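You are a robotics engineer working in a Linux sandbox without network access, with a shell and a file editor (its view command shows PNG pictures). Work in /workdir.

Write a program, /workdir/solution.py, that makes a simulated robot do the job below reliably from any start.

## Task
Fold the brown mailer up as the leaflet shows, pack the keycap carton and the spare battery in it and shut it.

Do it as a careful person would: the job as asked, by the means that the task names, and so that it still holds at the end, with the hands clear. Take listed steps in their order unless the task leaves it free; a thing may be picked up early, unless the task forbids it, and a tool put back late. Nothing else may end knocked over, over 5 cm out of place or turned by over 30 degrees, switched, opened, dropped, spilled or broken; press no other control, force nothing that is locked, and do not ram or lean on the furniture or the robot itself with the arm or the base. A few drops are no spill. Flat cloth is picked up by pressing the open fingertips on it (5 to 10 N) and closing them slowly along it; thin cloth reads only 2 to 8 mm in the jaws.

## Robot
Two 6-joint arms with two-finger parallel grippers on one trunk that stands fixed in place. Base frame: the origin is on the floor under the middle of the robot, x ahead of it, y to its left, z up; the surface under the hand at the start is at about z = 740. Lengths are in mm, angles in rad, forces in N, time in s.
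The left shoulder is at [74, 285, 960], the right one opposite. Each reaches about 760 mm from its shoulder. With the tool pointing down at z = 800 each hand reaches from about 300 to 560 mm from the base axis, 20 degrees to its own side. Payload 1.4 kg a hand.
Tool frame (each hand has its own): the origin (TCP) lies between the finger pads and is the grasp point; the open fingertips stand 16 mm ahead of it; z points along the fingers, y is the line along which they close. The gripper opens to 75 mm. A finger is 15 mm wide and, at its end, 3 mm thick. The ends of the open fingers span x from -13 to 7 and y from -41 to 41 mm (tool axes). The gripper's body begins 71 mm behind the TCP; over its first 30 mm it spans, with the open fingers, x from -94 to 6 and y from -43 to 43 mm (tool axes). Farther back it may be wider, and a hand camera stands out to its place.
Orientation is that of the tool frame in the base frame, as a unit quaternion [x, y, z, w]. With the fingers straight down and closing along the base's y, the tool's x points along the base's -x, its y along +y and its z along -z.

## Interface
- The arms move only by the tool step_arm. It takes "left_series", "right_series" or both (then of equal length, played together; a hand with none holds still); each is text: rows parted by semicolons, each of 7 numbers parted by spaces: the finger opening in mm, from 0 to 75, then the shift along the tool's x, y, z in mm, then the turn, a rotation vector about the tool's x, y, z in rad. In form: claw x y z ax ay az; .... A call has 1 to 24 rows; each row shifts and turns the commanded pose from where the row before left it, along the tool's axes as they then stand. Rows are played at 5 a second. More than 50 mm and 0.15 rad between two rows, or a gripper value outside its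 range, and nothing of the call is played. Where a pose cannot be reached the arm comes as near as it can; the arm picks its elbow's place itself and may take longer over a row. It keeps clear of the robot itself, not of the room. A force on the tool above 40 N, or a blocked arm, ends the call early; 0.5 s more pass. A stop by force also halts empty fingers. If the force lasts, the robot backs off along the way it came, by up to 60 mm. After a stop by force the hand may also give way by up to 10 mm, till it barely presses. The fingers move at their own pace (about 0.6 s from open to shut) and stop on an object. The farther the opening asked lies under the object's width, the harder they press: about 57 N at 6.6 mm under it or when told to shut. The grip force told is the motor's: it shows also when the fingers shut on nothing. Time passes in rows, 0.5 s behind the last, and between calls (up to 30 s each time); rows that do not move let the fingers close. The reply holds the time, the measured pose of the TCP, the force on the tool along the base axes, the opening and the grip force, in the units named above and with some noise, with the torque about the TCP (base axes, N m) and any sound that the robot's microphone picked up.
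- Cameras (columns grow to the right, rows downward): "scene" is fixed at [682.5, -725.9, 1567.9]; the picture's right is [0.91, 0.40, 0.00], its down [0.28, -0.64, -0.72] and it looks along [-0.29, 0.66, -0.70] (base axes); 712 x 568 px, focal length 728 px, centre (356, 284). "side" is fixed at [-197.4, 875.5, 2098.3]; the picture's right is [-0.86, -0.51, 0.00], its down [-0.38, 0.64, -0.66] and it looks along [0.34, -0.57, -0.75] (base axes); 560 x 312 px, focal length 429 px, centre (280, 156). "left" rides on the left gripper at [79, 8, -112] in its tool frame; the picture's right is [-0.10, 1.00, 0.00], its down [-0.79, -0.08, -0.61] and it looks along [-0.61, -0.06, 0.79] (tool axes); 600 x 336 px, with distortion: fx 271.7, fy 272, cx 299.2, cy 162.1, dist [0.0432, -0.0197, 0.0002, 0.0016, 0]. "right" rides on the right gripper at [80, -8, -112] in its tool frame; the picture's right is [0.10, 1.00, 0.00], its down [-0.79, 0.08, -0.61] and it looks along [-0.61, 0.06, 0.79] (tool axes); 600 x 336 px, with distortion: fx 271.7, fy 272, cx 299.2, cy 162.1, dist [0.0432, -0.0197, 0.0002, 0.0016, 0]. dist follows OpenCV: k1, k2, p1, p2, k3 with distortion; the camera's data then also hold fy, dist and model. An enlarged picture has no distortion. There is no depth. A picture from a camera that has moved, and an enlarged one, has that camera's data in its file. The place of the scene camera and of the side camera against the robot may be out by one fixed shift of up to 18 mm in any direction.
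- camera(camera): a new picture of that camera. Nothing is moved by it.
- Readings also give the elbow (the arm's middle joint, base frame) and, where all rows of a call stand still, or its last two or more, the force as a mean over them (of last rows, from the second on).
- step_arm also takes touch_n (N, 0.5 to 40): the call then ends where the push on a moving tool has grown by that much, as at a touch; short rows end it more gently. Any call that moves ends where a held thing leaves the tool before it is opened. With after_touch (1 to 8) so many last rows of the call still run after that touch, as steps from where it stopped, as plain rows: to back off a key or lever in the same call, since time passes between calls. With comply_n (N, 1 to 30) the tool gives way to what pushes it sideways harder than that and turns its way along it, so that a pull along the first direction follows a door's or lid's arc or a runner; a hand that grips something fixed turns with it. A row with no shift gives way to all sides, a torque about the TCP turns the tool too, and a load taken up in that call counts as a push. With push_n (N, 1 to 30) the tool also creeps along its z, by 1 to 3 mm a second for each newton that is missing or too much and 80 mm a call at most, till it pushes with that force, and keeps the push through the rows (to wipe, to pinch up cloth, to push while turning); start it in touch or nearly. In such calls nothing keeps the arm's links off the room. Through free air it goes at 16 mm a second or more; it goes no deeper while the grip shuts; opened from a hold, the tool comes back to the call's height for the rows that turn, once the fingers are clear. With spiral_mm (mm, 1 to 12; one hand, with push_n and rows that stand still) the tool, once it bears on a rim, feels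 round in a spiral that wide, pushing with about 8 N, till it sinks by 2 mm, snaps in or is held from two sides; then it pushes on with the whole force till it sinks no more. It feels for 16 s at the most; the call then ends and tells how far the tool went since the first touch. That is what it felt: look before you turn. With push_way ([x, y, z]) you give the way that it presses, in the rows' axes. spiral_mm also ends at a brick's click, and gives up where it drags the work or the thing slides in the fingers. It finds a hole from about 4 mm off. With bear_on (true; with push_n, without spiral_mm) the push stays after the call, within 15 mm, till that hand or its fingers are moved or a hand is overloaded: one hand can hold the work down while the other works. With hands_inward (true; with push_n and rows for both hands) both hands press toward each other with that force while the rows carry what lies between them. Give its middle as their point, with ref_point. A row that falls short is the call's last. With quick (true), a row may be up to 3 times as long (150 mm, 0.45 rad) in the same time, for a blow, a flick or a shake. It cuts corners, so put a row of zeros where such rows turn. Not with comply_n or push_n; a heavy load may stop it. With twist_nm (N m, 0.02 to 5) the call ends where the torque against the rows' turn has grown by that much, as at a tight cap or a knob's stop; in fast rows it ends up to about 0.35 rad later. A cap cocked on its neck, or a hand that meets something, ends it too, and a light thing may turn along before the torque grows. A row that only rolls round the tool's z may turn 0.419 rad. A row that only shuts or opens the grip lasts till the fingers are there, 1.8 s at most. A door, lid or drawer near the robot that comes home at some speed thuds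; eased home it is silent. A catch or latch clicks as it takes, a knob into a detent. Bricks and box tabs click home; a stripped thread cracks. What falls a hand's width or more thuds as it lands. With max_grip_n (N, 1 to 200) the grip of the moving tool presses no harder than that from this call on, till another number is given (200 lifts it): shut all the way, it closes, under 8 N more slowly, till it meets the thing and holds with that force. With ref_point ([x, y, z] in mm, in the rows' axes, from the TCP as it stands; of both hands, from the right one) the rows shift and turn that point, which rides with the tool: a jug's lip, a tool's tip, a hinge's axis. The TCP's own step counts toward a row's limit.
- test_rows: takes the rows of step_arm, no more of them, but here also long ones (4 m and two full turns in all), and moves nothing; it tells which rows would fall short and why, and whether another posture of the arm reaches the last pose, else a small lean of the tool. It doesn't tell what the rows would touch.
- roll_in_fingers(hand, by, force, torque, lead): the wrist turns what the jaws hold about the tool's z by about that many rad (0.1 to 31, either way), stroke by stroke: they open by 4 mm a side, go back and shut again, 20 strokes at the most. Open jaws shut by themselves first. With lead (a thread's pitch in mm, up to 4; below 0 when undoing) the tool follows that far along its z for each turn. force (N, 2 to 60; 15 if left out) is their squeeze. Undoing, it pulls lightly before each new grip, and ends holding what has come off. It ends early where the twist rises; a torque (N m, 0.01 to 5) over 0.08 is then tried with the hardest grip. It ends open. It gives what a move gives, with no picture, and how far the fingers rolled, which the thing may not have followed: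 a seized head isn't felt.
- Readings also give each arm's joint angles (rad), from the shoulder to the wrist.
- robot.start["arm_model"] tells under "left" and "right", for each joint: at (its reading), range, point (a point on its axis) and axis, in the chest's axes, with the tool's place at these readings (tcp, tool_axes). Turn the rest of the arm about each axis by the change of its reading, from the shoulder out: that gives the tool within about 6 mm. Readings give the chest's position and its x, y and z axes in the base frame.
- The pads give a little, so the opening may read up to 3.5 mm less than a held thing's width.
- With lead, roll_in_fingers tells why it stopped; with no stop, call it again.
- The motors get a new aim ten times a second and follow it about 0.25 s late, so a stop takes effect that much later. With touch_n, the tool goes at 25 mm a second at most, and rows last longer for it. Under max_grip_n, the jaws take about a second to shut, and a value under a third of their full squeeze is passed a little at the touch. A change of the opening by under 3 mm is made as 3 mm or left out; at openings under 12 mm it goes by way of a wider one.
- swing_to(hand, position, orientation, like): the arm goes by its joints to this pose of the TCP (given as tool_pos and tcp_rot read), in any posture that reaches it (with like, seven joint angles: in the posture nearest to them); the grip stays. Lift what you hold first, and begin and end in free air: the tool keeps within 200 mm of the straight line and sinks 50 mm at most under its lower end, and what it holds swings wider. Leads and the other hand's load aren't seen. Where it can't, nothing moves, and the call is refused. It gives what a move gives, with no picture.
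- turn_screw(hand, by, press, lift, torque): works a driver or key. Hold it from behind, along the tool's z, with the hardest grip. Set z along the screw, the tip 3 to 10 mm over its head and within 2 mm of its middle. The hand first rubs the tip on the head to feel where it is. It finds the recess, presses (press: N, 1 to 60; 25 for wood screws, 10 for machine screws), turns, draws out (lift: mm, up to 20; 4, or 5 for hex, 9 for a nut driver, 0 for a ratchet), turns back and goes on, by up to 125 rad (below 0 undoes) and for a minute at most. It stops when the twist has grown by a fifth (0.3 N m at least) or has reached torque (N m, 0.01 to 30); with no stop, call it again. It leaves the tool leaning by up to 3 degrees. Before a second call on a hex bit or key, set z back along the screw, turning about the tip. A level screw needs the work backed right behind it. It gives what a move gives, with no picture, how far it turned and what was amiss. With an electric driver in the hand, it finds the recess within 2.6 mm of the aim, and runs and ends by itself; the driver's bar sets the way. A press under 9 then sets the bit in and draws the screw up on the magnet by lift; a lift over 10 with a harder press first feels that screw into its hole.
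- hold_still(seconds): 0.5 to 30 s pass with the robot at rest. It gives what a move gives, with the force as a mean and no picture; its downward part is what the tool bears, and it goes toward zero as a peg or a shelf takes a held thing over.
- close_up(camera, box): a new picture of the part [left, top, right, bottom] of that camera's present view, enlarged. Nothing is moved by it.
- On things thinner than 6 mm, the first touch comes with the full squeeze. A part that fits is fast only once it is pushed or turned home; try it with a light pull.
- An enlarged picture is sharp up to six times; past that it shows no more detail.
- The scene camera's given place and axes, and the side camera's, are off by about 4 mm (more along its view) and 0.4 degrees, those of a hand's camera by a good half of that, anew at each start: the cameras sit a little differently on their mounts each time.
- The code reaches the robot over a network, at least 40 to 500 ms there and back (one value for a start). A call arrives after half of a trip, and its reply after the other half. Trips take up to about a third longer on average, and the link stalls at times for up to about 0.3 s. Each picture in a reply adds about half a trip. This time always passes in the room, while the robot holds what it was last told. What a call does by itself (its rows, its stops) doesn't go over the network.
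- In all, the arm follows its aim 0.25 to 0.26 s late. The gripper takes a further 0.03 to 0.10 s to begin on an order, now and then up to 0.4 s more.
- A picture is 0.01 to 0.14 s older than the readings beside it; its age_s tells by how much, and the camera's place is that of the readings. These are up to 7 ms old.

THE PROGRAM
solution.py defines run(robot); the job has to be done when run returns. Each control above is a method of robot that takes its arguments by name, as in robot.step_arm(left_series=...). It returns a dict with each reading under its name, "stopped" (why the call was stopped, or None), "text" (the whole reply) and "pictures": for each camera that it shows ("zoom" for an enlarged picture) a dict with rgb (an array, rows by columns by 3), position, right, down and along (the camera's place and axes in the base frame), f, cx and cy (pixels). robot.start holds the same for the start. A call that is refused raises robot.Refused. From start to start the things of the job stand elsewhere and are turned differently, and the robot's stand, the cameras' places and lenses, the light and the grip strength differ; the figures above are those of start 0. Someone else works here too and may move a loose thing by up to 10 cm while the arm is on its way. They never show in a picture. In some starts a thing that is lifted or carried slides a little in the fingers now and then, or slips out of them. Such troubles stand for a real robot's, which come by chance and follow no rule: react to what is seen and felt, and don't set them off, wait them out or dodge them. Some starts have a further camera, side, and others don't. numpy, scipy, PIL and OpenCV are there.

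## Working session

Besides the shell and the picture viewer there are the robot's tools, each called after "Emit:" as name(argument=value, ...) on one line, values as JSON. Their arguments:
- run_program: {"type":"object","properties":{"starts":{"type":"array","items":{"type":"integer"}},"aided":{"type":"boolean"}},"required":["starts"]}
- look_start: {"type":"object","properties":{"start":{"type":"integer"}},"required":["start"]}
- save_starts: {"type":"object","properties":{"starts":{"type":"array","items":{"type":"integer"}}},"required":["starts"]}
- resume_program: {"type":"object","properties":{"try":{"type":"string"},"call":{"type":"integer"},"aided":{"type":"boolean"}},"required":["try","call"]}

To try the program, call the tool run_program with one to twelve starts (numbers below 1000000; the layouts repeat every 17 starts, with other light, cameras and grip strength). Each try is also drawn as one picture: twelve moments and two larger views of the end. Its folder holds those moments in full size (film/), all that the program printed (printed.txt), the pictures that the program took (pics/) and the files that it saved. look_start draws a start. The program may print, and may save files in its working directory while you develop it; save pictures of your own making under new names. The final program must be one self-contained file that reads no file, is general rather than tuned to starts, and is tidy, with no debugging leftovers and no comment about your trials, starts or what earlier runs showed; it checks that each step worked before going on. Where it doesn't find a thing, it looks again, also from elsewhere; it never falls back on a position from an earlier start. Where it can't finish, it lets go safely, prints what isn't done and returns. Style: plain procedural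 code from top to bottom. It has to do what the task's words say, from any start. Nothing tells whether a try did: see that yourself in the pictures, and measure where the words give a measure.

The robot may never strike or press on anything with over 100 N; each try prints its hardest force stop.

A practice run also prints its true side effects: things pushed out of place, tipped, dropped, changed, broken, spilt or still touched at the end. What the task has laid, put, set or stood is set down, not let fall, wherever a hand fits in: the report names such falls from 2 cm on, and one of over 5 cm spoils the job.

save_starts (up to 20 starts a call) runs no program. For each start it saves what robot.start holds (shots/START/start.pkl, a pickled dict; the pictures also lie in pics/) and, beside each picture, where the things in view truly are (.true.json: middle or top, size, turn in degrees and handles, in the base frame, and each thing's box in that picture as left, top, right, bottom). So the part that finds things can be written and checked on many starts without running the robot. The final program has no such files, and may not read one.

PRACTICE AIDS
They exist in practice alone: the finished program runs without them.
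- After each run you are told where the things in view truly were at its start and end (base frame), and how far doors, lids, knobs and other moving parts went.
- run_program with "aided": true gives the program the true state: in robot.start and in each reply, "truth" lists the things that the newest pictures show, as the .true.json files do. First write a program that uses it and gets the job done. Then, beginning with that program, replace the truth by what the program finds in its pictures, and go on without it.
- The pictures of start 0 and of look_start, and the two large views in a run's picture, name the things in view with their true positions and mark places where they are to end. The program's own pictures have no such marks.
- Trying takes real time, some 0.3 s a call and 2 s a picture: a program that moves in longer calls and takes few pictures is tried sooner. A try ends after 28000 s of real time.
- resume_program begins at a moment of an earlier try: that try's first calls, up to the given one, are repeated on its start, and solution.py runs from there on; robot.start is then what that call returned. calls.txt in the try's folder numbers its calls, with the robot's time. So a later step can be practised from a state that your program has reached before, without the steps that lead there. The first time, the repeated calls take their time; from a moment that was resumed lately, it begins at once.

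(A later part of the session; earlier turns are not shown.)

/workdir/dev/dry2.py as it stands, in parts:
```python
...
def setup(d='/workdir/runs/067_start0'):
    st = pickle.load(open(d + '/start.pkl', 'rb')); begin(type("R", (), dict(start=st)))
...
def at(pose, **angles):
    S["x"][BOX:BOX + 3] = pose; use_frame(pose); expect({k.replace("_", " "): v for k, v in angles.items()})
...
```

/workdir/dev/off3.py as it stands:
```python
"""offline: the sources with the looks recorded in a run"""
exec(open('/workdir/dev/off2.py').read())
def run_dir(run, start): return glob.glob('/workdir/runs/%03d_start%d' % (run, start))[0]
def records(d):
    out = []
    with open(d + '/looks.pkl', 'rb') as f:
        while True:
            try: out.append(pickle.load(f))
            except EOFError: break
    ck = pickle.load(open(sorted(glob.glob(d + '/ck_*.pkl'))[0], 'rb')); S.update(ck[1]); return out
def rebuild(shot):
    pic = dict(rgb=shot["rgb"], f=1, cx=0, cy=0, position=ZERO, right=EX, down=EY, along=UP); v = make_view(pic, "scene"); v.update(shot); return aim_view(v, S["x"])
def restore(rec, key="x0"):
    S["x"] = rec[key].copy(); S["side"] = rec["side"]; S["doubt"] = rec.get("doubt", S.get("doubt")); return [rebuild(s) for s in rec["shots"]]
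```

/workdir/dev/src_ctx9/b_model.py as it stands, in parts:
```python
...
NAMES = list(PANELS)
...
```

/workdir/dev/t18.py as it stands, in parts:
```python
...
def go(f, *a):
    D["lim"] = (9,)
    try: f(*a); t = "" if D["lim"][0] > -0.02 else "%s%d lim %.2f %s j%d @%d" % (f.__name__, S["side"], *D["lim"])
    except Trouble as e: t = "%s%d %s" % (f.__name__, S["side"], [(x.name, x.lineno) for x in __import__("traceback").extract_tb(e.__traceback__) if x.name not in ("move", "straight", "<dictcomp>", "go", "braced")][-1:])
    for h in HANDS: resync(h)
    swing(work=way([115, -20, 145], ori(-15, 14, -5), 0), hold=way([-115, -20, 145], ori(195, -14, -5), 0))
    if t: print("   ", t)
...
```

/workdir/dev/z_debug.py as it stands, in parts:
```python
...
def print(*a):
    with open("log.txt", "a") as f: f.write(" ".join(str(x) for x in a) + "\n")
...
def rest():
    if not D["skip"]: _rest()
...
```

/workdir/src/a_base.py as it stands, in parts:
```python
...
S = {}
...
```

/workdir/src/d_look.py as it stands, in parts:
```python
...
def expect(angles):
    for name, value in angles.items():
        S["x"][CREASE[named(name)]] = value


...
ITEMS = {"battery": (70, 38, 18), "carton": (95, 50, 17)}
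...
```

```bash
cd /workdir && cat src/a_base.py
```

```text
"""Fold the brown mailer, pack the keycap carton and the spare battery in it and shut it.

Lengths are in mm, forces in N and angles in degrees, except joint angles (rad). The mailer's frame has its origin
under the middle of its floor, X along the floor's long side and Y toward the lid. Work is described for the right
end of the mailer and mirrored for the left end: the "work" hand is the one at that end, the other one is "hold".
"""
from contextlib import suppress

import cv2
import numpy as np
from scipy.spatial import cKDTree
from scipy.spatial.transform import Rotation

HANDS = ("left", "right")
TABLE = 740.0
EX, EY, UP = np.eye(3)
ZERO = np.zeros(3)
TIP = np.array([0.0, 0.0, 16.0])
JOINTS = [0, 1, 3, 4, 5, 6]
STIFFNESS = np.array([80.0, 80.0, 80.0, 10.0, 10.0, 10.0])
FRICTION_LAG = np.radians([0.3, 0.67, 0.6, 0.4, 0.43, 0.36])
GEAR_PLAY = np.radians([0.15, 0.1, 0.1, 0.4, 0.2, 0.07])
GEAR_FLEX = np.radians([0.05, 0.05, 0.12, 0.3, 0.4, 0.3])
AS_DRAWN = np.zeros(6)

S = {}


class Trouble(Exception):
    """A step did not go as planned."""


# ---------------------------------------------------------------- geometry

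def unit(v):
    return np.asarray(v, float) / np.linalg.norm(v)


def cos_sin(angle):
    return np.cos(np.radians(angle)), np.sin(np.radians(angle))


def heading(angle):
    return np.array([*cos_sin(angle), 0.0])


def wrap(angle, period=360):
    return (angle + period / 2) % period - period / 2


def cross(a, b):
    a, b = np.asarray(a, float), np.asarray(b, float)
    return a[..., [1, 2, 0]] * b[..., [2, 0, 1]] - a[..., [2, 0, 1]] * b[..., [1, 2, 0]]


def rot(vector):
    return cv2.Rodrigues(np.asarray(vector, float))[0]


def turn(axis, angle):
    return rot(unit(axis) * np.radians(angle))


def rotvec(R):
    return Rotation.from_matrix(R).as_rotvec()


def frame(z, x):
    z = unit(z)
    x = unit(x - z * np.dot(x, z))
    return np.column_stack([x, cross(z, x), z])


def tilt(R, toward, angle):
    return turn(cross(UP, toward), angle) @ R


def ori(roll, lean_x=0, lean_y=0):
    """The tool pointing down with its camera toward the heading roll, then its wrist leant toward +X and +Y."""
    R = frame(-UP, heading(roll))
    lean = np.tan(np.radians([lean_x, lean_y, 0]))
    return tilt(R, lean, np.degrees(np.arctan(np.linalg.norm(lean)))) if lean.any() else R


def fingertip(R, toward, off):
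    """In tool axes, the point beside the tip's middle on the side that faces toward."""
    return TIP + [0, np.sign(R[:, 1] @ toward) * off, 0]


# ---------------------------------------------------------------- arms

def load_arm(start, h):
    model, chest = start["arm_model"][h], np.array(start["chest position"])
    u, _, v = np.linalg.svd(np.array(model["tool_axes"]).T)
    limits = np.array(model["range"])[JOINTS]
    limits[2, 0] += 0.15
    return dict(at=np.array(model["at"])[JOINTS], limits=limits, points=np.array(model["point"])[JOINTS] + chest,
                axes=[unit(model["axis"][j]) for j in JOINTS], p=np.array(model["tcp"]) + chest, R=u @ v)


def chain(h, q, foot=None):
    """The tool's pose, and a point on and the direction of each joint's axis; foot shifts and turns the whole arm."""
    arm, foot = S["arm"][h], S["x"][SLOT[h]:SLOT[h] + 6] if foot is None else foot
    R, points, axes = rot(np.radians(foot[3:])), [], []
    t = foot[:3] + arm["points"][0] - R @ arm["points"][0]
    for point, axis, angle in zip(arm["points"], arm["axes"], q - arm["at"]):
        points.append(R @ point + t)
        axes.append(R @ axis)
        Q = rot(axis * angle)
        R, t = R @ Q, t + R @ (point - Q @ point)
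    return R @ arm["p"] + t, R @ arm["R"], np.array(points), np.array(axes)


def fk(h, q, foot=None):
    return chain(h, q, foot)[:2]


def ik(h, p, R, q, rounds=40, foot=None):
    limits = S["arm"][h]["limits"]
    for _ in range(rounds):
        now_p, now_R, points, axes = chain(h, q, foot)
        miss = np.r_[p - now_p, 200 * rotvec(R @ now_R.T)]
        if np.linalg.norm(miss) < 0.02:
            break
        J = np.vstack([cross(axes, now_p - points).T, 200 * axes.T])
        step = np.linalg.solve(J.T @ J + 20 * np.eye(6), J.T @ miss)
        q = np.clip(q + step * min(1, 0.5 / max(np.abs(step).max(), 1e-9)), limits[:, 0], limits[:, 1])
    return q, np.linalg.norm(miss)


def levers(h, q, at):
    """Joint torque (N m) for each newton at the tool point at."""
    p, R, points, axes = chain(h, q)
    return cross(axes, (p + R @ at - points) / 1000)


def call(control, **arguments):
    reply = getattr(S["robot"], control)(**arguments)
    S["read"].update(reply)
    S["clicks"] += str(reply.get("heard") or "").count("click")
    return reply


def read_pose(h):
    return np.array(S["read"][h + "_tool_pos"]), Rotation.from_quat(S["read"][h + "_tcp_rot"]).as_matrix()


def read_joints(h):
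    return ik(h, *read_pose(h), np.array(S["read"][h + "_joint angles"])[JOINTS], foot=AS_DRAWN)[0]


def offsets(h):
    return np.radians(S["x"][SLOT[h] + 6:SLOT[h] + 12])


def sag(h, q):
    """How far the links give way behind their motors, under their weight and the hand's push."""
    _, R, points, axes = chain(h, q)
    middles = [(points[1] + points[2]) / 2, (points[2] + points[3]) / 2, points[3], points[4], points[5] + 30 * R[:, 2]]
    torque = -levers(h, q, TIP) @ S["push"][h]
    for last, (middle, newtons) in enumerate(zip(middles, (12, 10, 4, 4, 7)), 2):
        torque[:last] -= (cross(axes, middle - points) @ UP)[:last] * newtons / 1000
    return GEAR_FLEX * torque + GEAR_PLAY * np.tanh(torque / 0.06 - S["slide"][h] * [3, 0, 0, 0, 0, 3])


def true_joints(h):
    q = read_joints(h)
    return q + offsets(h) + sag(h, q)


def gap(role):
    return S["read"][hand(role) + "_grip_width"]


def resync(h):
    S["slide"][h], S["trim"][h], S["push"][h] = np.zeros(6), np.zeros(6), ZERO
    S["q"][h] = S["aim"][h] = true_joints(h)
    S["sent"][h], S["command"][h] = read_joints(h), read_pose(h)


def hand(role):
    return role if role in HANDS else HANDS[(S["side"] > 0) == (role == "work")]


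def work_axes():
    return S["frame"][1] * [S["side"], 1, 1]


def use_frame(pose=None):
    """Waypoints are given from now on in this frame; without one, in the mailer's as it was last seen."""
    pose = S["x"][BOX:BOX + 3] if pose is None else pose
    S["frame"] = np.array([pose[0], pose[1], TABLE]), turn(UP, pose[2])


def spot(p, R, grip=None, at=TIP, push=ZERO, **pace):
    """A waypoint in the base frame: the tool point at is at p and pushes on what it touches with the force push."""
    return dict(p=np.array(p, float), R=R, grip=grip, at=np.array(at, float), push=np.array(push, float), **pace)


def way(p, R, grip=None, at=TIP, push=ZERO, **pace):
    """The same in the mailer's frame, mirrored while the left end is worked on."""
    B, mirror = work_axes(), np.array([1, S["side"], 1])
    return spot(S["frame"][0] + B @ p, B @ R * mirror, grip, at * mirror, B @ push, **pace)


def tip(h, at=TIP):
    p, R = fk(h, true_joints(h))
    return p + R @ at


def where(role, at=TIP):
    return work_axes().T @ (tip(hand(role), at) - S["frame"][0])


def pushing(role):
    """The force that the fingertips put on what they touch, from how far the soft joints give way."""
    h = hand(role)
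    q = read_joints(h)
    give = (S["sent"][h] - FRICTION_LAG * S["slide"][h] - q) / FRICTION_LAG
    J = levers(h, q, TIP) / (STIFFNESS * FRICTION_LAG)[:, None]
    return work_axes().T @ np.linalg.lstsq(J, give, rcond=None)[0]


def straight(h, ways, mm):
    """Joint angles, push and grip for each row of straight lines through the waypoints."""
    track, q, push, grip = [], S["q"][h], S["push"][h], S["grip"][h]
    for w in ways:
        new_grip = grip if w["grip"] is None else w["grip"]
        at = w["at"] + EY * np.sign(w["at"][1]) * (grip - new_grip) / 2 * w.get("on_pad", False)
        p, R = fk(h, q)
        p, swing = p + R @ at, rotvec(w["R"] @ R.T)
        rows = w.get("rows") or int(np.ceil(max(
            np.linalg.norm(w["p"] - p) / w.get("mm", mm) - 0.05, np.linalg.norm(swing) / 0.11,
            np.linalg.norm(w["push"] - push) / 4, abs(new_grip - grip) / 25, 1)))
        for t in np.arange(1, rows + 1) / rows:
            row_R, row_at = rot(swing * t) @ R, at + (w["at"] - at) * t
            q, miss = ik(h, p + (w["p"] - p) * t - row_R @ row_at, row_R, q)
            if miss > 6:
                raise Trouble("the %s arm cannot reach" % h)
            row_push = push + (w["push"] - push) * t
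            track.append((q, levers(h, q, row_at) @ row_push / STIFFNESS + S["trim"][h], grip + (new_grip - grip) * t, row_push))
        push, grip = w["push"], new_grip
    return track


def send(poses, **options):
    """Plays rows of (position, axes, grip); tells why they stopped, if they did."""
    for first in range(0, len(next(iter(poses.values()))), 24):
        series = {}
        for h, rows in poses.items():
            text = []
            for p, R, grip in rows[first:first + 24]:
                old_p, old_R = S["command"][h]
                text.append("%.1f %.3f %.3f %.3f %.5f %.5f %.5f" % (grip, *old_R.T @ (p - old_p), *rotvec(old_R.T @ R)))
                S["command"][h], S["grip"][h] = (p, R), grip
            series[h + "_series"] = ";".join(text)
        try:
            reply = call("step_arm", **series, **options)
        except S["robot"].Refused as refusal:
            return str(refusal)
        if reply["stopped"] or "out of reach" in reply["text"]:
            return reply["stopped"] or "out of reach"
    return None


def play(tracks, **options):
    """Commands the joints beyond their goals by what friction and the wanted push will take away."""
    count, poses = max(map(len, tracks.values())), {h: [] for h in tracks}
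    idle = {h: [(S["q"][h], S["aim"][h] - S["q"][h], S["grip"][h], S["push"][h])] for h in HANDS}
    rows = [{h: track[min(k, len(track) - 1)] for h, track in {**idle, **tracks}.items()} for k in range(count)]
    for row in rows:
        legs = {}
        for h in tracks:
            (q, give, grip, push), limits = row[h], S["arm"][h]["limits"]
            S["slide"][h] = np.clip(S["slide"][h] + (q + give - S["aim"][h]) / 0.002, -1, 1)
            S["q"][h], S["aim"][h], S["push"][h] = q, q + give, push
            motors = q + give + FRICTION_LAG * S["slide"][h] - offsets(h) - sag(h, q)
            S["sent"][h] = np.clip(motors, limits[:, 0] + 0.01, limits[:, 1] - 0.01)
            (p0, R0), (p1, R1) = (poses[h][-1] if poses[h] else S["command"][h])[:2], fk(h, S["sent"][h], AS_DRAWN)
            legs[h] = p0, R0, p1 - p0, rotvec(R1 @ R0.T), grip
        parts = int(np.ceil(max(max(np.linalg.norm(leg[2]) / 48, np.linalg.norm(leg[3]) / 0.145, 1) for leg in legs.values())))
        for h, (p0, R0, shift, swing, grip) in legs.items():
            poses[h] += [(p0 + shift * t, rot(swing * t) @ R0, grip) for t in np.arange(1, parts + 1) / parts]
    stop = send(poses, **options)
    if stop:
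        S["adrift"] = True
        for h in HANDS:
            resync(h)
        count = np.argmin([sum(np.linalg.norm(row[h][0] - S["q"][h]) for h in HANDS) for row in rows])
    S["trail"] += rows[:count]
    if stop and "held thing" in stop and not S["carrying"]:
        play({h: [row[h] for row in rows[count:]] for h in HANDS}, **options)
    elif stop:
        raise Trouble(stop)


def back_out():
    """Both hands go back along the way they came since their last rest, without pushing."""
    rows = [{h: (S["q"][h], None, S["grip"][h]) for h in HANDS}]
    for row in S["trail"][::-1]:
        if any(abs(row[h][0] - rows[-1][h][0]).max() > 0.02 or abs(row[h][2] - rows[-1][h][2]) > 5 for h in HANDS):
            rows.append(row)
    play({h: [(row[h][0], np.zeros(6), row[h][2], ZERO) for row in rows] for h in HANDS})


def move(mm=30, options={}, **ways):
    """Straight lines through the waypoints given for each hand."""
    play({hand(role): straight(hand(role), path, mm) for role, path in ways.items()}, **options)


def trim(h, gain=0.7):
    """From now on the joints are commanded farther by a part of what they have fallen short."""
    S["trim"][h] = S["trim"][h] + gain * (S["q"][h] - true_joints(h))


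def settle(h, w):
    """To a waypoint in free air, making up for what the soft joints fall short; gives that extra."""
    for _ in range(3):
        p, R = fk(h, S["q"][h])
        extra = np.clip(p + R @ TIP - tip(h), -12, 12)
        move(10, **{h: [dict(w, p=w["p"] + extra)]})
        if np.linalg.norm(w["p"] - tip(h)) < 1.5:
            break
    return extra


def lift_off():
    """Each hand sets down what it still holds, opens a little and rises, as far as it will go."""
    for h in HANDS:
        S["trim"][h], R = np.zeros(6), fk(h, S["q"][h])[1]
        if S["grip"][h] == 0 and gap(h) > 30:
            with suppress(Trouble):
                move(8, **{h: [spot([*tip(h)[:2], TABLE + 5], R)]})
        p = tip(h)
        with suppress(Trouble):
            move(15, **{h: [spot(p, R, min(75, gap(h) + 8), rows=3), spot([*p[:2], max(p[2], TABLE + 140)], R)]})


def anchor():
    """A stop leaves the commanded poses slightly unknown; this sets them anew."""
    for h in HANDS * S["adrift"]:
        p, R = S["command"][h]
        with suppress(S["robot"].Refused):
            call("swing_to", hand=h, position=p.tolist(), orientation=Rotation.from_matrix(R).as_quat().tolist(), like=S["read"][h + "_joint angles"])
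    S["adrift"] = False


def posture(h, w):
    """Joint angles for a waypoint, with the elbow up, and by how much they miss it."""
    arm = S["arm"][h]
    out = w["p"] - arm["points"][0]
    guess = np.array([np.arctan2(out[1], out[0]) * arm["axes"][0][2], 0.8, 1.5, 0.7, 1.57, 0])
    return ik(h, w["p"] - w["R"] @ w["at"], w["R"], guess, 100)


def arc(h, w, bulge=ZERO):
    """Rows to a waypoint that turn the joints evenly, but without sinking on the way; bulge bends the way aside."""
    q, miss = posture(h, w)
    if miss > 6:
        raise Trouble("the %s arm cannot reach" % h)
    poses = [fk(h, between) for between in np.linspace(S["q"][h], q, 9)]
    length = max(max(np.linalg.norm(a[0] - b[0]) / 40, np.linalg.norm(rotvec(a[1].T @ b[1])) / 0.125) for a, b in zip(poses, poses[1:]))
    track, grip = [], S["grip"][h] if w["grip"] is None else w["grip"]
    for t in np.linspace(0, 1, int(8 * length + np.linalg.norm(bulge) / 12) + 2)[1:]:
        between = S["q"][h] + (q - S["q"][h]) * t
        p, R = fk(h, between)
        p[2] = max(p[2], poses[0][0][2] * (1 - t) + poses[-1][0][2] * t)
        track.append((ik(h, p + bulge * min(1, 4 * t, 4 - 4 * t), R, between)[0], np.zeros(6), grip, ZERO))
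    return track


def swing(**goals):
    play({hand(role): arc(hand(role), w) for role, w in goals.items()})


def wait(seconds):
    call("hold_still", seconds=seconds)
```

```bash
cd /workdir && for f in t4 t14 t22 t18; do echo "--- $f"; cat dev/$f.py | cut -c1-260; done; ls dev
```

```text
--- t4
exec(open('/workdir/dev/dry2.py').read())
A, B = eval(sys.argv[1]) if len(sys.argv) > 1 else ([338, -60, -95], [378, 0, -90])
setup(); at(A); rest(); go(raise_front, 0); go(raise_back, 0); at(B); rest()
for S["side"] in (1, -1): go(fold_ears, 0)
expect({"front": 70, "back": 70})
for S["side"] in (1, -1): go(build_side, 0); expect({"outer": 51, "top": 52, "inner": 62}); go(build_side, 1)
S["support"] = S["room"] = np.full((180, 300), 500.)
gap = lambda h: 2; held = lambda n: True
photograph = lambda c: None
def fit_item(v, n, p, b=0): return (np.array(p, float) if abs(p[2]) < 400 else np.r_[p[:2], 0 if n == "battery" else 90]), 1
S["battery"], S["carton"] = np.array([370, 330, 0.]), np.array([370, -330, 0.])
S["locked"] = {"left inner"}
for n, S["side"] in zip(ITEMS, (-1, 1)): go(pack, n)
for S["side"] in (1, -1): go(fold_wing, 0)
go(shut_lid, 0); print(D)
--- t14
exec(open('/workdir/dev/dry2.py').read())
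gap = lambda h: 2
for pose in ([378,0,-90],[365,0,-90],[392,15,-86],[390,-15,-95]):
    setup(); at(pose); expect({n:90 for n in NAMES[1:]}); expect({"lid":-22,"tuck":0}); S["side"]=1; rest(); print(pose); go(shut_lid,0)
--- t22
exec(open('/workdir/dev/dry2.py').read())
gap = lambda h: 2
def glance(r, c=0): expect({"tuck": 116})
FREE = 30
for pose in ([378,0,-90], [360,-5,-95]):
  for lid, tuck in ((-22, 3), (51, 73), (53, 58), (58, 60), (40, 65), (20, 70), (0, 70)):
    setup(); at(pose, front=90, back=90, lid=lid, tuck=tuck, left_wing=90, right_wing=90, **{s + k: 90 for s in ("left ", "right ") for k in SIDE_WALL}); rest()
    print(pose, lid, tuck, end=" "); go(shut_lid, 0)
--- t18
exec(open('/workdir/dev/dry2.py').read())
def play(Q, **kw):
    for h, st in Q.items():
        for q, dq, g, F in st:
            L = S["arm"][h]["limits"]; m = np.minimum(q + dq - L[:, 0], L[:, 1] - q - dq)
            if m.min() < D["lim"][0]: D["lim"] = (m.min(), h[0], m.argmin(), sys._getframe(2).f_lineno)
            S["q"][h] = q; S["push"][h] = F; S["grip"][h] = g; S["sent"][h] = q + dq
def go(f, *a):
    D["lim"] = (9,)
    try: f(*a); t = "" if D["lim"][0] > -0.02 else "%s%d lim %.2f %s j%d @%d" % (f.__name__, S["side"], *D["lim"])
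    except Trouble as e: t = "%s%d %s" % (f.__name__, S["side"], [(x.name, x.lineno) for x in __import__("traceback").extract_tb(e.__traceback__) if x.name not in ("move", "straight", "<dictcomp>", "go", "braced")][-1:])
    for h in HANDS: resync(h)
    swing(work=way([115, -20, 145], ori(-15, 14, -5), 0), hold=way([-115, -20, 145], ori(195, -14, -5), 0))
    if t: print("   ", t)
gap = lambda h: 2; held = lambda n: True; photograph = lambda c: None
def fit_item(v, n, p, b=0): return (np.array(p, float) if abs(p[2]) < 400 else np.r_[p[:2], 0 if n == "battery" else 90]), 1
def true_joints(h): return S["q"].get(h, read_joints(h))
def resync(h):
    S["slide"][h], S["trim"][h], S["push"][h] = np.zeros(6), np.zeros(6), ZERO; S["q"][h] = S["aim"][h] = S["sent"][h] = read_joints(h)
D["lim"] = (9,)
for d in eval(sys.argv[1]):
    print(d); setup(); S["support"] = S["room"] = np.full((180, 300), 500.); S["aside"] = {}
    at(np.add([338, -60, -95], d)); rest(); go(raise_front, 0); go(raise_back, 0); at(np.add([378, 0, -90], d)); rest()
    for S["side"] in (1, -1): go(fold_ears, 0)
    expect({"front": 72, "back": 63})
    for S["side"] in (1, -1): go(build_side, 0); expect({"outer": 51, "top": 52, "inner": 62}); go(build_side, 1)
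    expect({n: 90 for n in NAMES[1:]}); expect({"lid": -20, "tuck": 0, "left wing": 0, "right wing": 0})
    S["battery"], S["carton"] = np.array([370, 330, 0.]), np.array([370, -330, 0.]); S["locked"] = {"left inner"}
    for n, S["side"] in zip(ITEMS, (-1, 1)): go(pack, n)
    for S["side"] in (1, -1): go(fold_wing, 0)
    go(shut_lid, 0)
BOX
a1.py
a10.py
a11.py
a12.py
a13.py
a14.py
a15.py
a16.py
a17.py
a18.py
a19.py
a2.py
a20.py
a3.py
a4.py
a5.py
a6.py
a7.py
a8.py
a9.py
all.txt
an.py
b.sh
bench.py
box.py
cal0.pkl
ck_back.pkl
ck_back1.pkl
ck_back2.pkl
ck_back3.pkl
ck_front.pkl
clear.py
dry.py
dry2.py
e1.py
e10.py
e11.py
e12.py
e13.py
e14.py
e15.py
e16.py
e17.py
e18.py
e19.py
e2.py
e20.py
e21.py
e22.py
e23.py
e24.py
e25.py
e26.py
e27.py
e28.py
e3.py
e4.py
e5.py
e6.py
e7.py
e8.py
e9.py
lg.sh
lib0.py
lib1.py
lib2.py
lib3.py
lib4.py
mk.sh
off.py
off2.py
off3.py
p.sh
plan.py
show.py
src_ctx9
st0.py
steps.py
steps_old.py
steps_truth.py
sub.py
t1.py
t10.py
t11.py
t12.py
t13.py
t14.py
t15.py
t16.py
t17.py
t18.py
t19.py
t2.py
t20.py
t21.py
t22.py
t23.py
t24.py
t25.py
t26.py
t27.py
t3.py
t4.py
t9.py
v.py
var
variants.py
vis0.py
vis1.py
z_debug.py
```

```bash
cd /workdir && cat dev/dry2.py; cat dev/t20.py; time python3 -W ignore dev/t18.py '[(15,70,5),(0,70,5),(-10,80,5),(-20,90,5),(0,80,0),(15,70,15),(0,70,15),(30,55,5),(15,60,10)]'
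```

```text
"""dry run of the sources: reach, joint limits and clearances"""
import sys, glob, pickle
src = "".join(open(f).read() for f in sorted(glob.glob('/workdir/src/*.py'))); exec(compile(src, 'solution.py', 'exec'))
_c = open('/workdir/dev/clear.py').read(); _c = _c[:_c.index('def check(')].replace("fk(h, q, True)", "chain(h, q)").replace("[.3, .5, .1]", "np.array([.3, .5, .1])"); exec(_c)
np.set_printoptions(precision=1, suppress=True, linewidth=200)
FREE = 20; ALL = False
def setup(d='/workdir/runs/067_start0'):
    st = pickle.load(open(d + '/start.pkl', 'rb')); begin(type("R", (), dict(start=st)))
def play(Q, **kw):
    n = max(len(s) for s in Q.values()); lim = {}; near = {}; gp = cg = (999, 0); dqm = (0, 0, ''); zmin = xmin = 999
    tree, N = scene_tree({k: round(S["x"][i]) for k, i in CREASE.items()}); bp, bR = np.r_[S["x"][BOX:BOX + 2], TABLE], turn(UP, S["x"][BOX + 2])
    for k in range(n):
        for h, st in Q.items():
            q, dq, g, F = st[min(k, len(st) - 1)]; S["q"][h] = q; S["push"][h] = F; S["grip"][h] = g; S["sent"][h] = q + dq
        if k % 2 and k < n - 1: continue
        X = {}; C = {}
        for h in HANDS:
            q = S["q"][h]; Xw, back = arm_pts(h, q, 2 * round(S["grip"][h] / 2)); X[h] = (Xw - bp) @ bR; C[h] = arm_pts(h, S["sent"][h], 2 * round(S["grip"][h] / 2))[0]
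            if h not in Q: continue
            dqm = max(dqm, (np.degrees(np.abs(S["sent"][h] - q).max()), np.degrees(np.linalg.norm(rotvec(fk(h, q)[1] @ fk(h, S["sent"][h])[1].T))), h[0]))
            L = S["arm"][h]["limits"]; qs = S["sent"][h]; m = np.minimum(qs - L[:, 0], L[:, 1] - qs); lim[h] = min(lim.get(h, (9, 0)), (m.min(), m.argmin()))
            zmin = min(zmin, X[h][back > 80, 2].min()); low = C[h][C[h][:, 2] < 915]; xmin = min(xmin, low[:, 0].min() if len(low) else 999)
            if tree:
                d, i = tree.query(X[h][back > FREE], distance_upper_bound=16); ok = np.isfinite(d)
                for p in set(N[i[ok]]): key = h[0] + ":" + p.replace(" ", ""); near[key] = min(near.get(key, (99,)), (d[ok][N[i[ok]] == p].min() - 1.5, k))
        gp = min(gp, (cKDTree(X["left"]).query(X["right"], distance_upper_bound=80)[0].min(), k)); cg = min(cg, (cKDTree(C["left"]).query(C["right"], distance_upper_bound=80)[0].min(), k))
    f = sys._getframe(2)
    t = " ".join(filter(None, [" ".join("%s-lim%.2f(j%d)" % (h[0], *v) for h, v in lim.items() if v[0] < .1), "gap%.0f@%d" % gp if gp[0] < 25 else "", "CMD%.0f@%d" % cg if cg[0] < 25 else "", "dq%.1f/%.1f%s" % dqm if dqm[0] > 11 else "", "z%.0f" % zmin if zmin < 20 else "", "x%.0f" % xmin if xmin < 180 else "", " ".join("%s %.0f@%d" % (k, *v) for k, v in sorted(near.items(), key=lambda t: t[1]) if v[0] < 6)]))
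    if t or ALL: print("  %s:%d rows %d" % (f.f_code.co_name, f.f_lineno, n), t)
    D["rows"] += n + 3
D = dict(rows=0)
def look(): use_frame(S["x"][BOX:BOX + 3]); return [None] * 3
def glance(r, c=0): pass
def wait(s): pass
def true_joints(h): return S["q"].get(h, read_joints(h))
def at(pose, **angles):
    S["x"][BOX:BOX + 3] = pose; use_frame(pose); expect({k.replace("_", " "): v for k, v in angles.items()})
def go(f, *a):
    print(f.__name__, S["side"])
    try: f(*a)
    except Trouble as t: print("  TROUBLE", t, [(x.name, x.lineno) for x in __import__("traceback").extract_tb(t.__traceback__)][1:3])
    rest()
import pickle, sys
exec(open('/workdir/dev/off3.py').read())
key, st, d = pickle.load(open(sys.argv[1], 'rb')); S.update(st); print(key, S["places"])
im = np.dstack([np.clip(S["support"], 0, 255)] * 3).astype(np.uint8); im[S["support"] == 0] = (120, 0, 0)
im = cv2.resize(im, None, fx=4, fy=4, interpolation=0)
P = lambda p: (int((p[1] + 750) / 5 * 4), int(p[0] / 5 * 4))
for p in S["swept"]: cv2.circle(im, P(p), 1, (0, 200, 0), -1)
for n in ITEMS: cv2.circle(im, P(S[n]), 20, (0, 0, 255), 2)
for y in (300, -300): cv2.circle(im, P([60, y]), 400, (0, 255, 255), 1)
cv2.imwrite('/workdir/pics/v.png', im[::-1, ::-1])
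(15, 70, 5)
    raise_back1 [('raise_back', 1146)]
    fold_ears1 [('fold_ears', 1188)]Traceback (most recent call last):
  File "/workdir/dev/t18.py", line 29, in <module>
    for n, S["side"] in zip(ITEMS, (-1, 1)): go(pack, n)
                                             ~~^^^^^^^^^
  File "/workdir/dev/t18.py", line 10, in go
    try: f(*a); t = "" if D["lim"][0] > -0.02 else "%s%d lim %.2f %s j%d @%d" % (f.__name__, S["side"], *D["lim"])
         ~^^^^
  File "solution.py", line 1499, in pack
    x, last_x, y = (48, 48.5, 4) if name == "battery" else ((S["filled to"] + 78) / 2, S["filled to"] + 46, 2)
                                                             ~^^^^^^^^^^^^^
KeyError: 'filled to'

real	0m1.849s
user	0m1.964s
sys	0m0.060s
```

```bash
cd /workdir && cat src/g_pack.py src/h_shut.py
```

```text
# ---------------------------------------------------------------- packing

PACKER = {"battery": "left", "carton": "right"}
LEANS = {"battery": (22, 32), "carton": (0, 22, 32)}
LOOKING = np.array([15, 0, -90])
# Balls that hold the hand with some room to spare: middle in the tool's axes, and radius.
BALLS = np.array([(0, -35, 0, 25), (0, 35, 0, 25), (-20, -35, -45, 40), (-20, 35, -45, 40), (-68, -20, -88, 52), (-68, 20, -88, 52),
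                  (-12, -20, -88, 48), (-12, 20, -88, 48), (-44, 0, -160, 60), (35, 0, -122, 30), (85, 0, -122, 42)])


def packing(name, lean):
    """The tool's axes in the mailer's frame for setting the thing down in it."""
    return ori(-90, -10, -lean) if name == "battery" else ori(0, lean)


def in_mailer(name):
    """The thing's middle, how far it reaches from there along X and Y, and its yaw, in the mailer's frame."""
    pose = S["x"][BOX:BOX + 3]
    yaw = S[name][2] - pose[2]
    return carry(np.r_[S[name][:2], 0], pose, ZERO)[:2], abs(turn(UP, yaw))[:2, :2] @ ITEMS[name][:2] / 2, yaw


def inside(name):
    return bool(S["locked"]) and (abs(in_mailer(name)[0]) < [85, 54]).all()


def crowding(h, postures):
    """For each of these joint angles, how deep the hand's balls reach into the mailer's standing parts or the robot's trunk."""
    (Q, t), (panels, rows, columns) = panel_poses(S["x"]), np.nonzero(FACES[:, ::8, ::8])
    card = np.einsum("nij,nj->ni", Q[panels], np.c_[8 * columns - 230, 8 * rows - 130, 0 * rows]) + t[panels]
    balls = np.array([p + BALLS[:, :3] @ R.T for p, R in (fk(h, q) for q in postures)])
    to_card = cKDTree(card[card[:, 2] > min(TABLE + 10, card[:, 2].max() - 1)]).query(balls)[0] + 100 * (card[:, 2].max() < TABLE + 10)
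    to_trunk = np.linalg.norm(np.maximum(abs(balls) - [148, 405, 835], 0), axis=2)
    to_foot = np.linalg.norm(balls[..., :2] - S["arm"][h]["points"][0, :2], axis=2) - 45
    return np.maximum(BALLS[:, 3] - np.min([to_card, to_trunk, to_foot], axis=0), 0).max(1)


def go_round(h, w):
    """Swings a hand to a waypoint on the least bent way that keeps it clear of the mailer."""
    out, options = EY * (1 if h == "left" else -1), []
    for bulge in (ZERO, 50 * out, 100 * out, 150 * out, 80 * out - 60 * EX, 40 * EX + 80 * out):
        track = arc(h, w, bulge)
        options.append(((crowding(h, [row[0] for row in track]) ** 2).mean() + np.linalg.norm(bulge) / 50, track))
    play({h: min(options, key=lambda option: option[0])[1]})


def awkward(h, p, R):
    """How far the arm falls short of this pose, or the hand would come too near to something."""
    q, miss = posture(h, spot(p + 15 * unit((p - S["arm"][h]["points"][0]) * [1, 1, 0]), R))
    return miss + crowding(h, [posture(h, spot(p, R))[0]])[0] + abs(q[5]) + 30 * max(0, abs(q[5]) - 1.9)


def from_above(name, pose, leans=(-20, 0, 22, 32, 45)):
    """The tool's axes and lean for a grasp across the thing, if possible with a lean that it can be packed with."""
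    h, place, options = PACKER[name], np.r_[pose[:2], TABLE + 3], []
    for lean in leans:
        for end in (heading(pose[2]), -heading(pose[2])):
            R = tilt(frame(-UP, end), end, lean)
            trouble = max(awkward(h, p, R) for p in (place, place + R @ LOOKING))
            options.append((trouble + 4 * (lean not in LEANS[name]) + abs(lean) / 10, R, lean))
    return min(options, key=lambda option: option[0])[1:]


def grasp(name):
    if not inside(name):
        return from_above(name, S[name])
    lean = LEANS[name][0]
    return turn(UP, wrap(in_mailer(name)[2] - 90 * (name == "battery"), 180)) @ way(ZERO, packing(name, lean))["R"], lean


def look_around(name):
    """Looks for a thing over its hand's half of the table."""
    h, views = PACKER[name], []
    out = 1 if h == "left" else -1
    for x, y, roll in ((330, 380, 90), (300, 300, 180), (400, 300, 180), (300, 280, -90), (330, 260, 90)):
        go_round(h, spot([x, y * out, TABLE + 200], ori(roll * out), 0))
        views += [photograph(h), whole_scene()]
        pose = find_item(views, name)
        if pose is not None:
            return pose
    raise Trouble("the %s is nowhere to be seen" % name)


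def locate(name):
    """Brings the open hand over the thing and measures where it lies now."""
    h = PACKER[name]
    swing(hold=way([-210, -20, 145], ori(195, -20, -5)))
    for _ in range(4):
        R, believed, base = grasp(name)[0], S[name], FLOOR * inside(name)
        go_round(h, spot([*believed[:2], TABLE] + R @ LOOKING, R, 75))
        views = look() if base else [photograph(h)]
        pose, clarity = fit_item(views, name, believed, base)
        clear = clarity > (0.3 if base else 0.45)
        if not clear:
            pose = find_item(views, name, base)
        S[name] = look_around(name) if pose is None else pose
        if clear and np.linalg.norm(pose[:2] - believed[:2]) < 15 and abs(wrap(pose[2] - believed[2], 180)) < 15:
            return
    raise Trouble("the %s does not show clearly" % name)


def held(name):
    return abs(gap(PACKER[name]) + 1 - ITEMS[name][1]) < 4


def check_held(name):
    if not held(name):
        raise Trouble("the %s is not in the fingers" % name)


def pick_up(name):
    """Gives the height of the fingertips over the thing's underside, and the hand's lean."""
    locate(name)
    h, (R, lean) = PACKER[name], grasp(name)
    z, place = 3 + 6.5 * abs(R[2, 0]), np.r_[S[name][:2], TABLE + FLOOR * inside(name)]
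    opening = ITEMS[name][1] + (11 if inside(name) else 25)
    move(**{h: [spot(place + 75 * UP, R, opening)]})
    floor, place = place[2], place + settle(h, spot(place + 32 * UP, R))
    move(**{h: [spot(place + z * UP, R, mm=8)]})
    if tip(h)[2] > floor + z + 7:
        raise Trouble("a finger came down on the %s" % name)
    move(options=dict(max_grip_n=20), **{h: [spot(place + z * UP, R, 0, rows=7)]})
    check_held(name)
    S["carrying"] = name
    move(**{h: [spot(place + (z + 12) * UP, R, mm=5)]})
    check_held(name)
    return z, lean


def set_down(name, place, R, lift):
    h = PACKER[name]
    aim = place + settle(h, spot(place + 8 * UP, R))
    move(**{h: [spot(aim - UP, R, mm=4)]})
    check_held(name)
    if tip(h)[2] > place[2] + 16:
        raise Trouble("the %s has come down on something" % name)
    S["carrying"], S[name] = None, np.r_[place[:2], np.degrees(np.arctan2(R[1, 1], R[0, 1])) + 90]
    move(**{h: [spot(aim - UP, R, ITEMS[name][1] + 6, rows=4), spot(aim + 35 * UP, R, mm=10), spot(aim + lift, R)]})


def handle(name, step, done):
    """Moves a thing until it is seen to lie as it should; one that got away is looked for and taken again."""
    h, seen = PACKER[name], True
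    S["side"] = 1 if h == "right" else -1
    for _ in range(10):
        if seen and done(name):
            return
        try:
            if not seen:
                locate(name)
            if not done(name):
                step(name)
            seen = True
            go_round(h, way([150, -20, 145], ori(-15, 14, -5), 0))
            rest()
        except Trouble as trouble:
            print("moving the %s: %s" % (name, trouble))
            carried, S["carrying"], seen = S["carrying"], None, False
            if carried and held(name):
                recover()
            else:
                S[name][:2] = tip(h)[:2] if carried else S[name][:2]
                come_away()
        find_mailer()
    raise Trouble("could not put the %s in its place" % name)


def clearance(name, places):
    return cKDTree(S["swept"][:, :2]).query(places[..., :2])[0] - ITEMS[name][0] / 2


def spare_place(name):
    """A place well on the table and within the hand's reach, where the blank and the fingers will not come."""
    places, base = table_grid(0, 10).reshape(-1, 3), S["arm"][PACKER[name]]["points"][0, :2]
    lacking = [55 - clearance(name, places), 1.5 * (80 - margin("support", places)), 340 - places[:, 0],
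               0.7 * (np.linalg.norm(places[:, :2] - base, axis=1) - 470)]
    return places[(np.linalg.norm(places[:, :2] - [370, 1.1 * base[1]], axis=1) + (np.maximum(lacking, 0) ** 2).sum(0)).argmin()]


def out_of_the_way(name):
    return clearance(name, S[name]) > 22 or np.linalg.norm(S[name][:2] - spare_place(name)[:2]) < 20


def put_aside(name, taken=None):
    h, place, (z, lean) = PACKER[name], spare_place(name), taken or pick_up(name)
    R = from_above(name, np.r_[place[:2], 0], [lean])[0]
    go_round(h, spot(place + (z + 20) * UP, R))
    set_down(name, place + z * UP, R, R @ LOOKING)
    locate(name)


def packed(name):
    """The thing lies clear of where the wings and the tuck come down, and the battery leaves room for the carton."""
    middle, half, _ = in_mailer(name)
    return (middle - half > [-73, -44]).all() and (middle + half < [-24 if name == "battery" else 73, 53]).all()


def pack(name):
    """The battery goes crosswise at the left end, the carton lengthwise beside it."""
    slide_mailer(S["place"])
    h, was_inside = PACKER[name], inside(name)
    x, last_x, y = (48, 48.5, 4) if name == "battery" else ((S["filled to"] + 78) / 2, S["filled to"] + 46, 2)
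    z, lean = pick_up(name)
    if lean not in LEANS[name]:
        return put_aside(name, (z, lean))
    R, slid = packing(name, lean), ZERO
    if not was_inside:
        go_round(h, way([235, -10, z + 20], R))
        move(work=[way([185, -10, z + 20], R), way([170, -10, z + 90], R), way([x, y - 4, z + 90], R)])
        check_held(name)
        seen, clarity = fit_item([look()[HANDS.index(h)]], name, tip(h), tip(h)[2] - TABLE - z)
        use_frame()
        along = work_axes() @ (EY if name == "battery" else EX)
        slid = along * np.clip((seen[:2] - tip(h)[:2]) @ along[:2], -20, 20) * (clarity > 0.3)
    above, goal = way([x, y, z], R), way([last_x, y, z + FLOOR], R)
    for height in (28, 11) if was_inside else (85, 28, 11):
        settle(h, dict(above, p=above["p"] - slid + height * UP))
    set_down(name, goal["p"] - slid, goal["R"], work_axes() @ [0, -8, 90])
    S[name] = fit_item(look(), name, goal["p"], FLOOR)[0]


# ---------------------------------------------------------------- shutting

WING_FOLDED = 87


def fold_wing(attempt):
    """One finger of the open hand folds the wing far over, while the other one backs the lid."""
    (Q, t), (c, s), peak = panel("lid"), cos_sin(68), 160 + 4 * attempt

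    def on_lid(x, z, grip, push=ZERO, up=44, yaw=15, back=0, **pace):
        R = Q @ turn(-EY, yaw) @ turn(-EX, back) @ frame([-s, -c, 0], np.array([c, -s, 0]))
        return way(Q @ [x, 115 + up, 1.5 + z] + t, R, grip, fingertip(R, Q[:, 2], grip / 2), Q @ push, on_pad=True, **pace)

    def behind(angle, grip, push, off, skew=0, r=40, **more):
        radial, across = swung(EX, angle)
        point = 76.7 * EX + r * radial - off * across
        return on_lid(point[0], point[2], grip, push * swung(EX, angle + skew)[1], **more)

    def braced(*ways):
        ways = [dict(w, rows=w.get("rows", 4)) for w in ways]
        move(work=ways, hold=[brace(-(work_axes().T @ w["push"]) * [0.8, 0.8, 0] - UP, w["rows"]) for w in ways])

    suspect({"lid": LID_BACK, "wing": (0, 120)})
    move(hold=hold_down(np.array([-6, -8, 19]), ori(180, -30, -16), 75), work=[way([200, 0, 130], ori(0, 35, -5), 50)])
    move(work=[on_lid(175, 10, 50, up=90, yaw=30), on_lid(160, -15, 50, up=65, yaw=30, back=12), on_lid(122, -22, 50, yaw=30, back=12, mm=15)])
    braced(behind(0, 50, 1, 11, 45, 43, yaw=30, back=12, rows=2), behind(18, 50, 4, 4, 40, yaw=30, back=12),
           behind(35, 50, 4.2, 3, 30, yaw=30, back=12), behind(55, 50, 4, 3, 20, yaw=25, back=8))
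    grip, end = 52 * cos_sin(peak - 15)[1] + 3, 52 * swung(EX, peak)[0]
    braced(behind(90, 54, 3.8, 1.5), behind(120, 50, 4, 1.5, -20, up=48), on_lid(43, 33, grip + 4, [-3.5, 0, -1], 52),
           on_lid(69.7 + end[0], end[2] - 0.5, grip, [-1.5, 0, 0], 55, rows=3))
    wait(3)
    braced(on_lid(42, 48, 60, up=55), on_lid(62, 63, 72, up=55, rows=3))
    move(work=[on_lid(110, 68, 72, up=58), on_lid(165, 56, 66, up=85)])
    move(hold=let_go(75), work=[way([200, 0, 130], ori(0, 35, -5), 0)])
    expect({"wing": 90, "lid": angle("lid") - 1})


WIDE, TUCKED = 130, 116
# As the lid comes down: how far it stands open, how far from their creases the fingers touch the tuck and the lid,
# how far the fingertip stands off the lid, the hand's lean, and its push toward the back.
CLOSING = np.array([(18, 23, 65, 0, 45, 1.3), (31, 30, 65, 0, 45, 1.3), (45, 35, 65, 0, 50, 0.6), (60, 39, 65, 0, 55, 0),
                    (85, 40, 76, 0, 55, 0), (100, 41, 84, 0, 55, -0.2), (WIDE, 42, 88, 9, 55, -0.8)])


def astride(opening, down=3, up=0, off=0, tuck=TUCKED, **pace):
    """One fingertip of the right hand on the tuck and the other one on the lid, which stands open by opening."""
    on_tuck, on_lid, clear, lean, push = [np.interp(opening, CLOSING[:, 0], column) for column in CLOSING.T[1:]]
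    (along_lid, across_lid), (along_tuck, across_tuck) = swung(-EY, opening), swung(-EY, opening - tuck)
    front = 105 * along_lid + on_tuck * along_tuck + 1.5 * across_tuck
    span = on_lid * along_lid + (clear + off) * across_lid - front
    z = ori(0, lean, min(-3, -np.degrees(np.arctan2(span[2], span[1]))))[:, 2]
    span[0] = -(span @ z) / z[0]
    R, grip = frame(z, cross(-span, z)), min(75, np.linalg.norm(span))
    return way(front + [24, 53, 62.5 + up], R, grip, fingertip(R, -EY, grip / 2) + 6.5 * EX, down * np.array([0, push / 3, -1]), on_pad=True, **pace)


def fold_tuck():
    """The left hand pinches the tuck and bends it forward, leaning the lid back; the right hand takes it over."""
    (c, s), now = cos_sin(46), 90 - angle("lid")
    square, first = frame([-s, -c, 0], np.array([c, -s, 0])), np.clip(angle("tuck"), now - 98, now - 14)

    def pinch(opening, tuck, grip, down=0, back=0, out=0, r=38, **pace):
        poses = folded(dict(back=90, lid=90 - opening, tuck=tuck))
        Q, t = poses["tuck"]
        at = TIP + square.T @ (out * square[:, 2] - r * EY)
        return way(Q @ [14, 220, 1.5] + t, Q @ square, grip, at, poses["lid"][0] @ [0, -down, -back], **pace)

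    S["side"], steadied = -1, first < 35
    parked, leant = way([-170, 20, 150], ori(180, -40, -10), 50), ori(180, -28, -12)
    move(hold=hold_down(np.array([-32, -8, 19]), leant, 75) if steadied else [parked], work=[way([150, -10, 170], ori(0, 40, -10), 50)])
    move(work=[pinch(now, first + 9 * steadied, 50, out=80), pinch(now, first, 50, mm=15)])
    move(work=[pinch(now, first, 0, rows=5), pinch(now, first, 0, rows=3)])
    if not 1 < gap("work") < 4:
        raise Trouble("the tuck is not between the fingers")
    move(work=[pinch(now + 4, first + 12 * steadied, 0, 3, 1, rows=3), pinch(WIDE, max(first, 54), 0, 4, 2, rows=6)])
    if steadied:
        move(hold=let_go(25) + [way([-72, -14, 95], leant), parked])
    move(work=[pinch(WIDE, TUCKED, 0, 4, 1.8, rows=10)])
    expect({"lid": 90 - WIDE, "tuck": TUCKED})
    ease = [pinch(WIDE, TUCKED, 0, 1, 1.2, rows=5)]
    leave = [pinch(WIDE, TUCKED, 16, rows=4), pinch(WIDE, TUCKED - 2, 16, r=70, out=15, mm=12), pinch(WIDE, 100, 16, r=77, out=50)]
    S["side"] = 1
    move(work=[way([130, 50, 190], ori(0, 50, -5)), astride(WIDE, 0, 35, 14), astride(WIDE, 0, 10, 10, mm=15)])
    move(work=[astride(WIDE, 2.3, off=2, rows=5)], hold=ease)
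    move(work=[astride(WIDE, 2.7, off=2, rows=4)], hold=leave[:1])
    trim("right")
    move(work=[astride(WIDE, rows=2)], hold=leave[1:])


def push_tuck_in():
    """The tuck has sprung out of a half shut lid: a fingertip pushes it toward the hinge, while the other hand holds the mailer."""
    now, first = 90 - angle("lid"), angle("tuck")
    toward = -work_axes() @ swung(-EY, now - 24)[0]
    move(hold=[way([-130, -20, 140], ori(230, -20, -15))] + hold_down(np.array([-86, -10, 64]), ori(270, -22, -20), 60),
         work=[way([130, -20, 190], ori(0, 45, -5), 70), astride(now, 0, 35, 14, first), astride(now, 0, 6, 14, first, mm=12)])
    parts = np.linspace(0.2, 1, 5)
    move(work=[dict(astride(now, 0, 0, 14, first + (TUCKED - first) * t), push=3 * t * toward, rows=3) for t in parts],
         hold=[brace(-2 * t * EY, 3) for t in parts])
    for opening in np.linspace(now, 19, int(now / 7)):
        move(8, work=[dict(astride(opening), push=2.5 * toward - 1.5 * UP)])
        trim("right")
    move(hold=let_go(60), work=[astride(19, rows=5)])


def lower_lid():
    """The right hand brings the lid down, keeping the tuck bent, while the left hand's camera watches."""
    move(hold=[way([-150, -20, 150], ori(195, -24, -5), 75)])
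    for opening in (121, 110, 100, 90, 80, 71, 63, 56, 49, 42, 36, 30, 24, 19):
        trim("right")
        move(8, work=[astride(opening)])
        expect({"lid": 88 - opening})
        suspect({"lid": (-42, max(95 - opening, 20))})
        if opening > 33:
            glance({"lid": (64 - opening, 99 - opening), "tuck": (72, 141)}, "left")
            use_frame()
            if angle("tuck") < 103 or angle("lid") < 72 - opening:
                raise Trouble("the lid or its tuck does not follow the fingers")


def shut_lid(attempt):
    S["side"] = 1
    R = work_axes().T @ astride(24)["R"]

    def on_lid(opening, push=0, up=0, **pace):
        along, across = swung(-EY, opening)
        return way([24, 53, 62.5 + up] + 65 * along + 1.5 * across, R, 75, fingertip(R, EY, 37.5) + 6.5 * EX, -push * across, on_pad=True, **pace)

    suspect({"lid": (-42, 45), "tuck": (0, 111)})
    opening = 90 - angle("lid")
    if opening > 85:
        fold_tuck()
    try:
        if opening > 85:
            lower_lid()
        elif opening > 30:
            push_tuck_in()
        else:
            move(work=[on_lid(opening, up=50), on_lid(opening, up=5, mm=12)])
        suspect({"lid": (-42, 93)})
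        for opening in np.linspace(min(opening, 17), 0, 4):
            trim("right")
            move(6, work=[on_lid(opening, 3, rows=8 if S["grip"]["right"] < 70 else None)])
        move(work=[on_lid(0, 10)])
        wait(10 + 5 * attempt)
        expect({"lid": 90, "tuck": 90, "left wing": 90, "right wing": 90})
    finally:
        S["trim"]["right"] = np.zeros(6)
        p, R = tip("right"), fk("right", S["q"]["right"])[1]
        move(10, work=[spot(p, R, 75, rows=4), spot(p + 30 * UP, R), spot(p + 50 * UP - 70 * R[:, 2], R, mm=30)])
        S["trail"] = []
```

```bash
cd /workdir && cat > dev/t28.py <<'E'
src_ = open('/workdir/dev/t18.py').read(); exec(src_[:src_.index('for d in eval')])
for pose in eval(sys.argv[1]):
    print(pose); setup(); S["support"] = S["room"] = np.full((180, 300), 500.); S["filled to"] = -29; S["match"] = 1
    at(np.array(pose, float), front=72, back=75, lid=-20); S["place"] = np.array(pose, float); rest()
    for S["side"] in (1, -1): go(fold_ears, 0)
    expect({"front": 72, "back": 63})
    for S["side"] in (1, -1): go(build_side, 0); expect({"outer": 51, "top": 52, "inner": 62}); go(build_side, 1)
    expect({n: 90 for n in NAMES[1:]}); expect({"lid": -20, "tuck": 0, "left wing": 0, "right wing": 0})
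    S["battery"], S["carton"] = np.array([370, 330, 0.]), np.array([370, -330, 0.]); S["locked"] = {"left inner"}
    if 0:
        for n, S["side"] in zip(ITEMS, (-1, 1)): go(pack, n)
    for S["side"] in (1, -1): go(fold_wing, 0)
    gl = glance; glance = lambda r, c=0: expect({"tuck": 116})
    go(shut_lid, 0); glance = gl
E
cat src/*.py > /tmp/plain.py; time python3 -W ignore dev/t28.py '[(393,70,-85),(378,70,-85),(365,80,-85),(378,70,-75),(365,85,-75),(393,55,-80),(405,40,-85),(405,40,-75),(420,30,-80),(378,70,-95)]'; sed -n '1188p' /tmp/plain.py; python3 -W ignore dev/t20.py runs/096_start27/ck_54.pkl
```

```text
(393, 70, -85)
    fold_ears1 [('fold_ears', 1188)]
(378, 70, -85)
    fold_ears1 [('fold_ears', 1189)]
(365, 80, -85)
(378, 70, -75)
    fold_ears1 [('fold_ears', 1188)]
    build_side1 [('straighten_walls', 1209)]
    shut_lid1 [('fold_tuck', 1601)]
(365, 85, -75)
    fold_ears1 [('fold_ears', 1188)]
    build_side1 [('straighten_walls', 1209)]
    shut_lid1 [('fold_tuck', 1601)]
(393, 55, -80)
    fold_ears1 [('fold_ears', 1188)]
    build_side1 [('straighten_walls', 1209)]
(405, 40, -85)
    fold_ears1 [('fold_ears', 1188)]
(405, 40, -75)
    fold_ears1 [('fold_ears', 1188)]
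    build_side1 [('straighten_walls', 1209)]
    shut_lid1 [('fold_tuck', 1601)]
(420, 30, -80)
    fold_ears1 [('fold_ears', 1188)]
    build_side1 [('straighten_walls', 1209)]
    shut_lid1 [('fold_tuck', 1601)]
(378, 70, -95)
            move(work=[behind(wall, *stroke) for stroke in strokes[:2]])
slide_mailer  17 (array([338.,  60., -85.]), array([393.,  70., -85.]))
real	0m8.268s
user	0m8.417s
sys	0m0.056s
```

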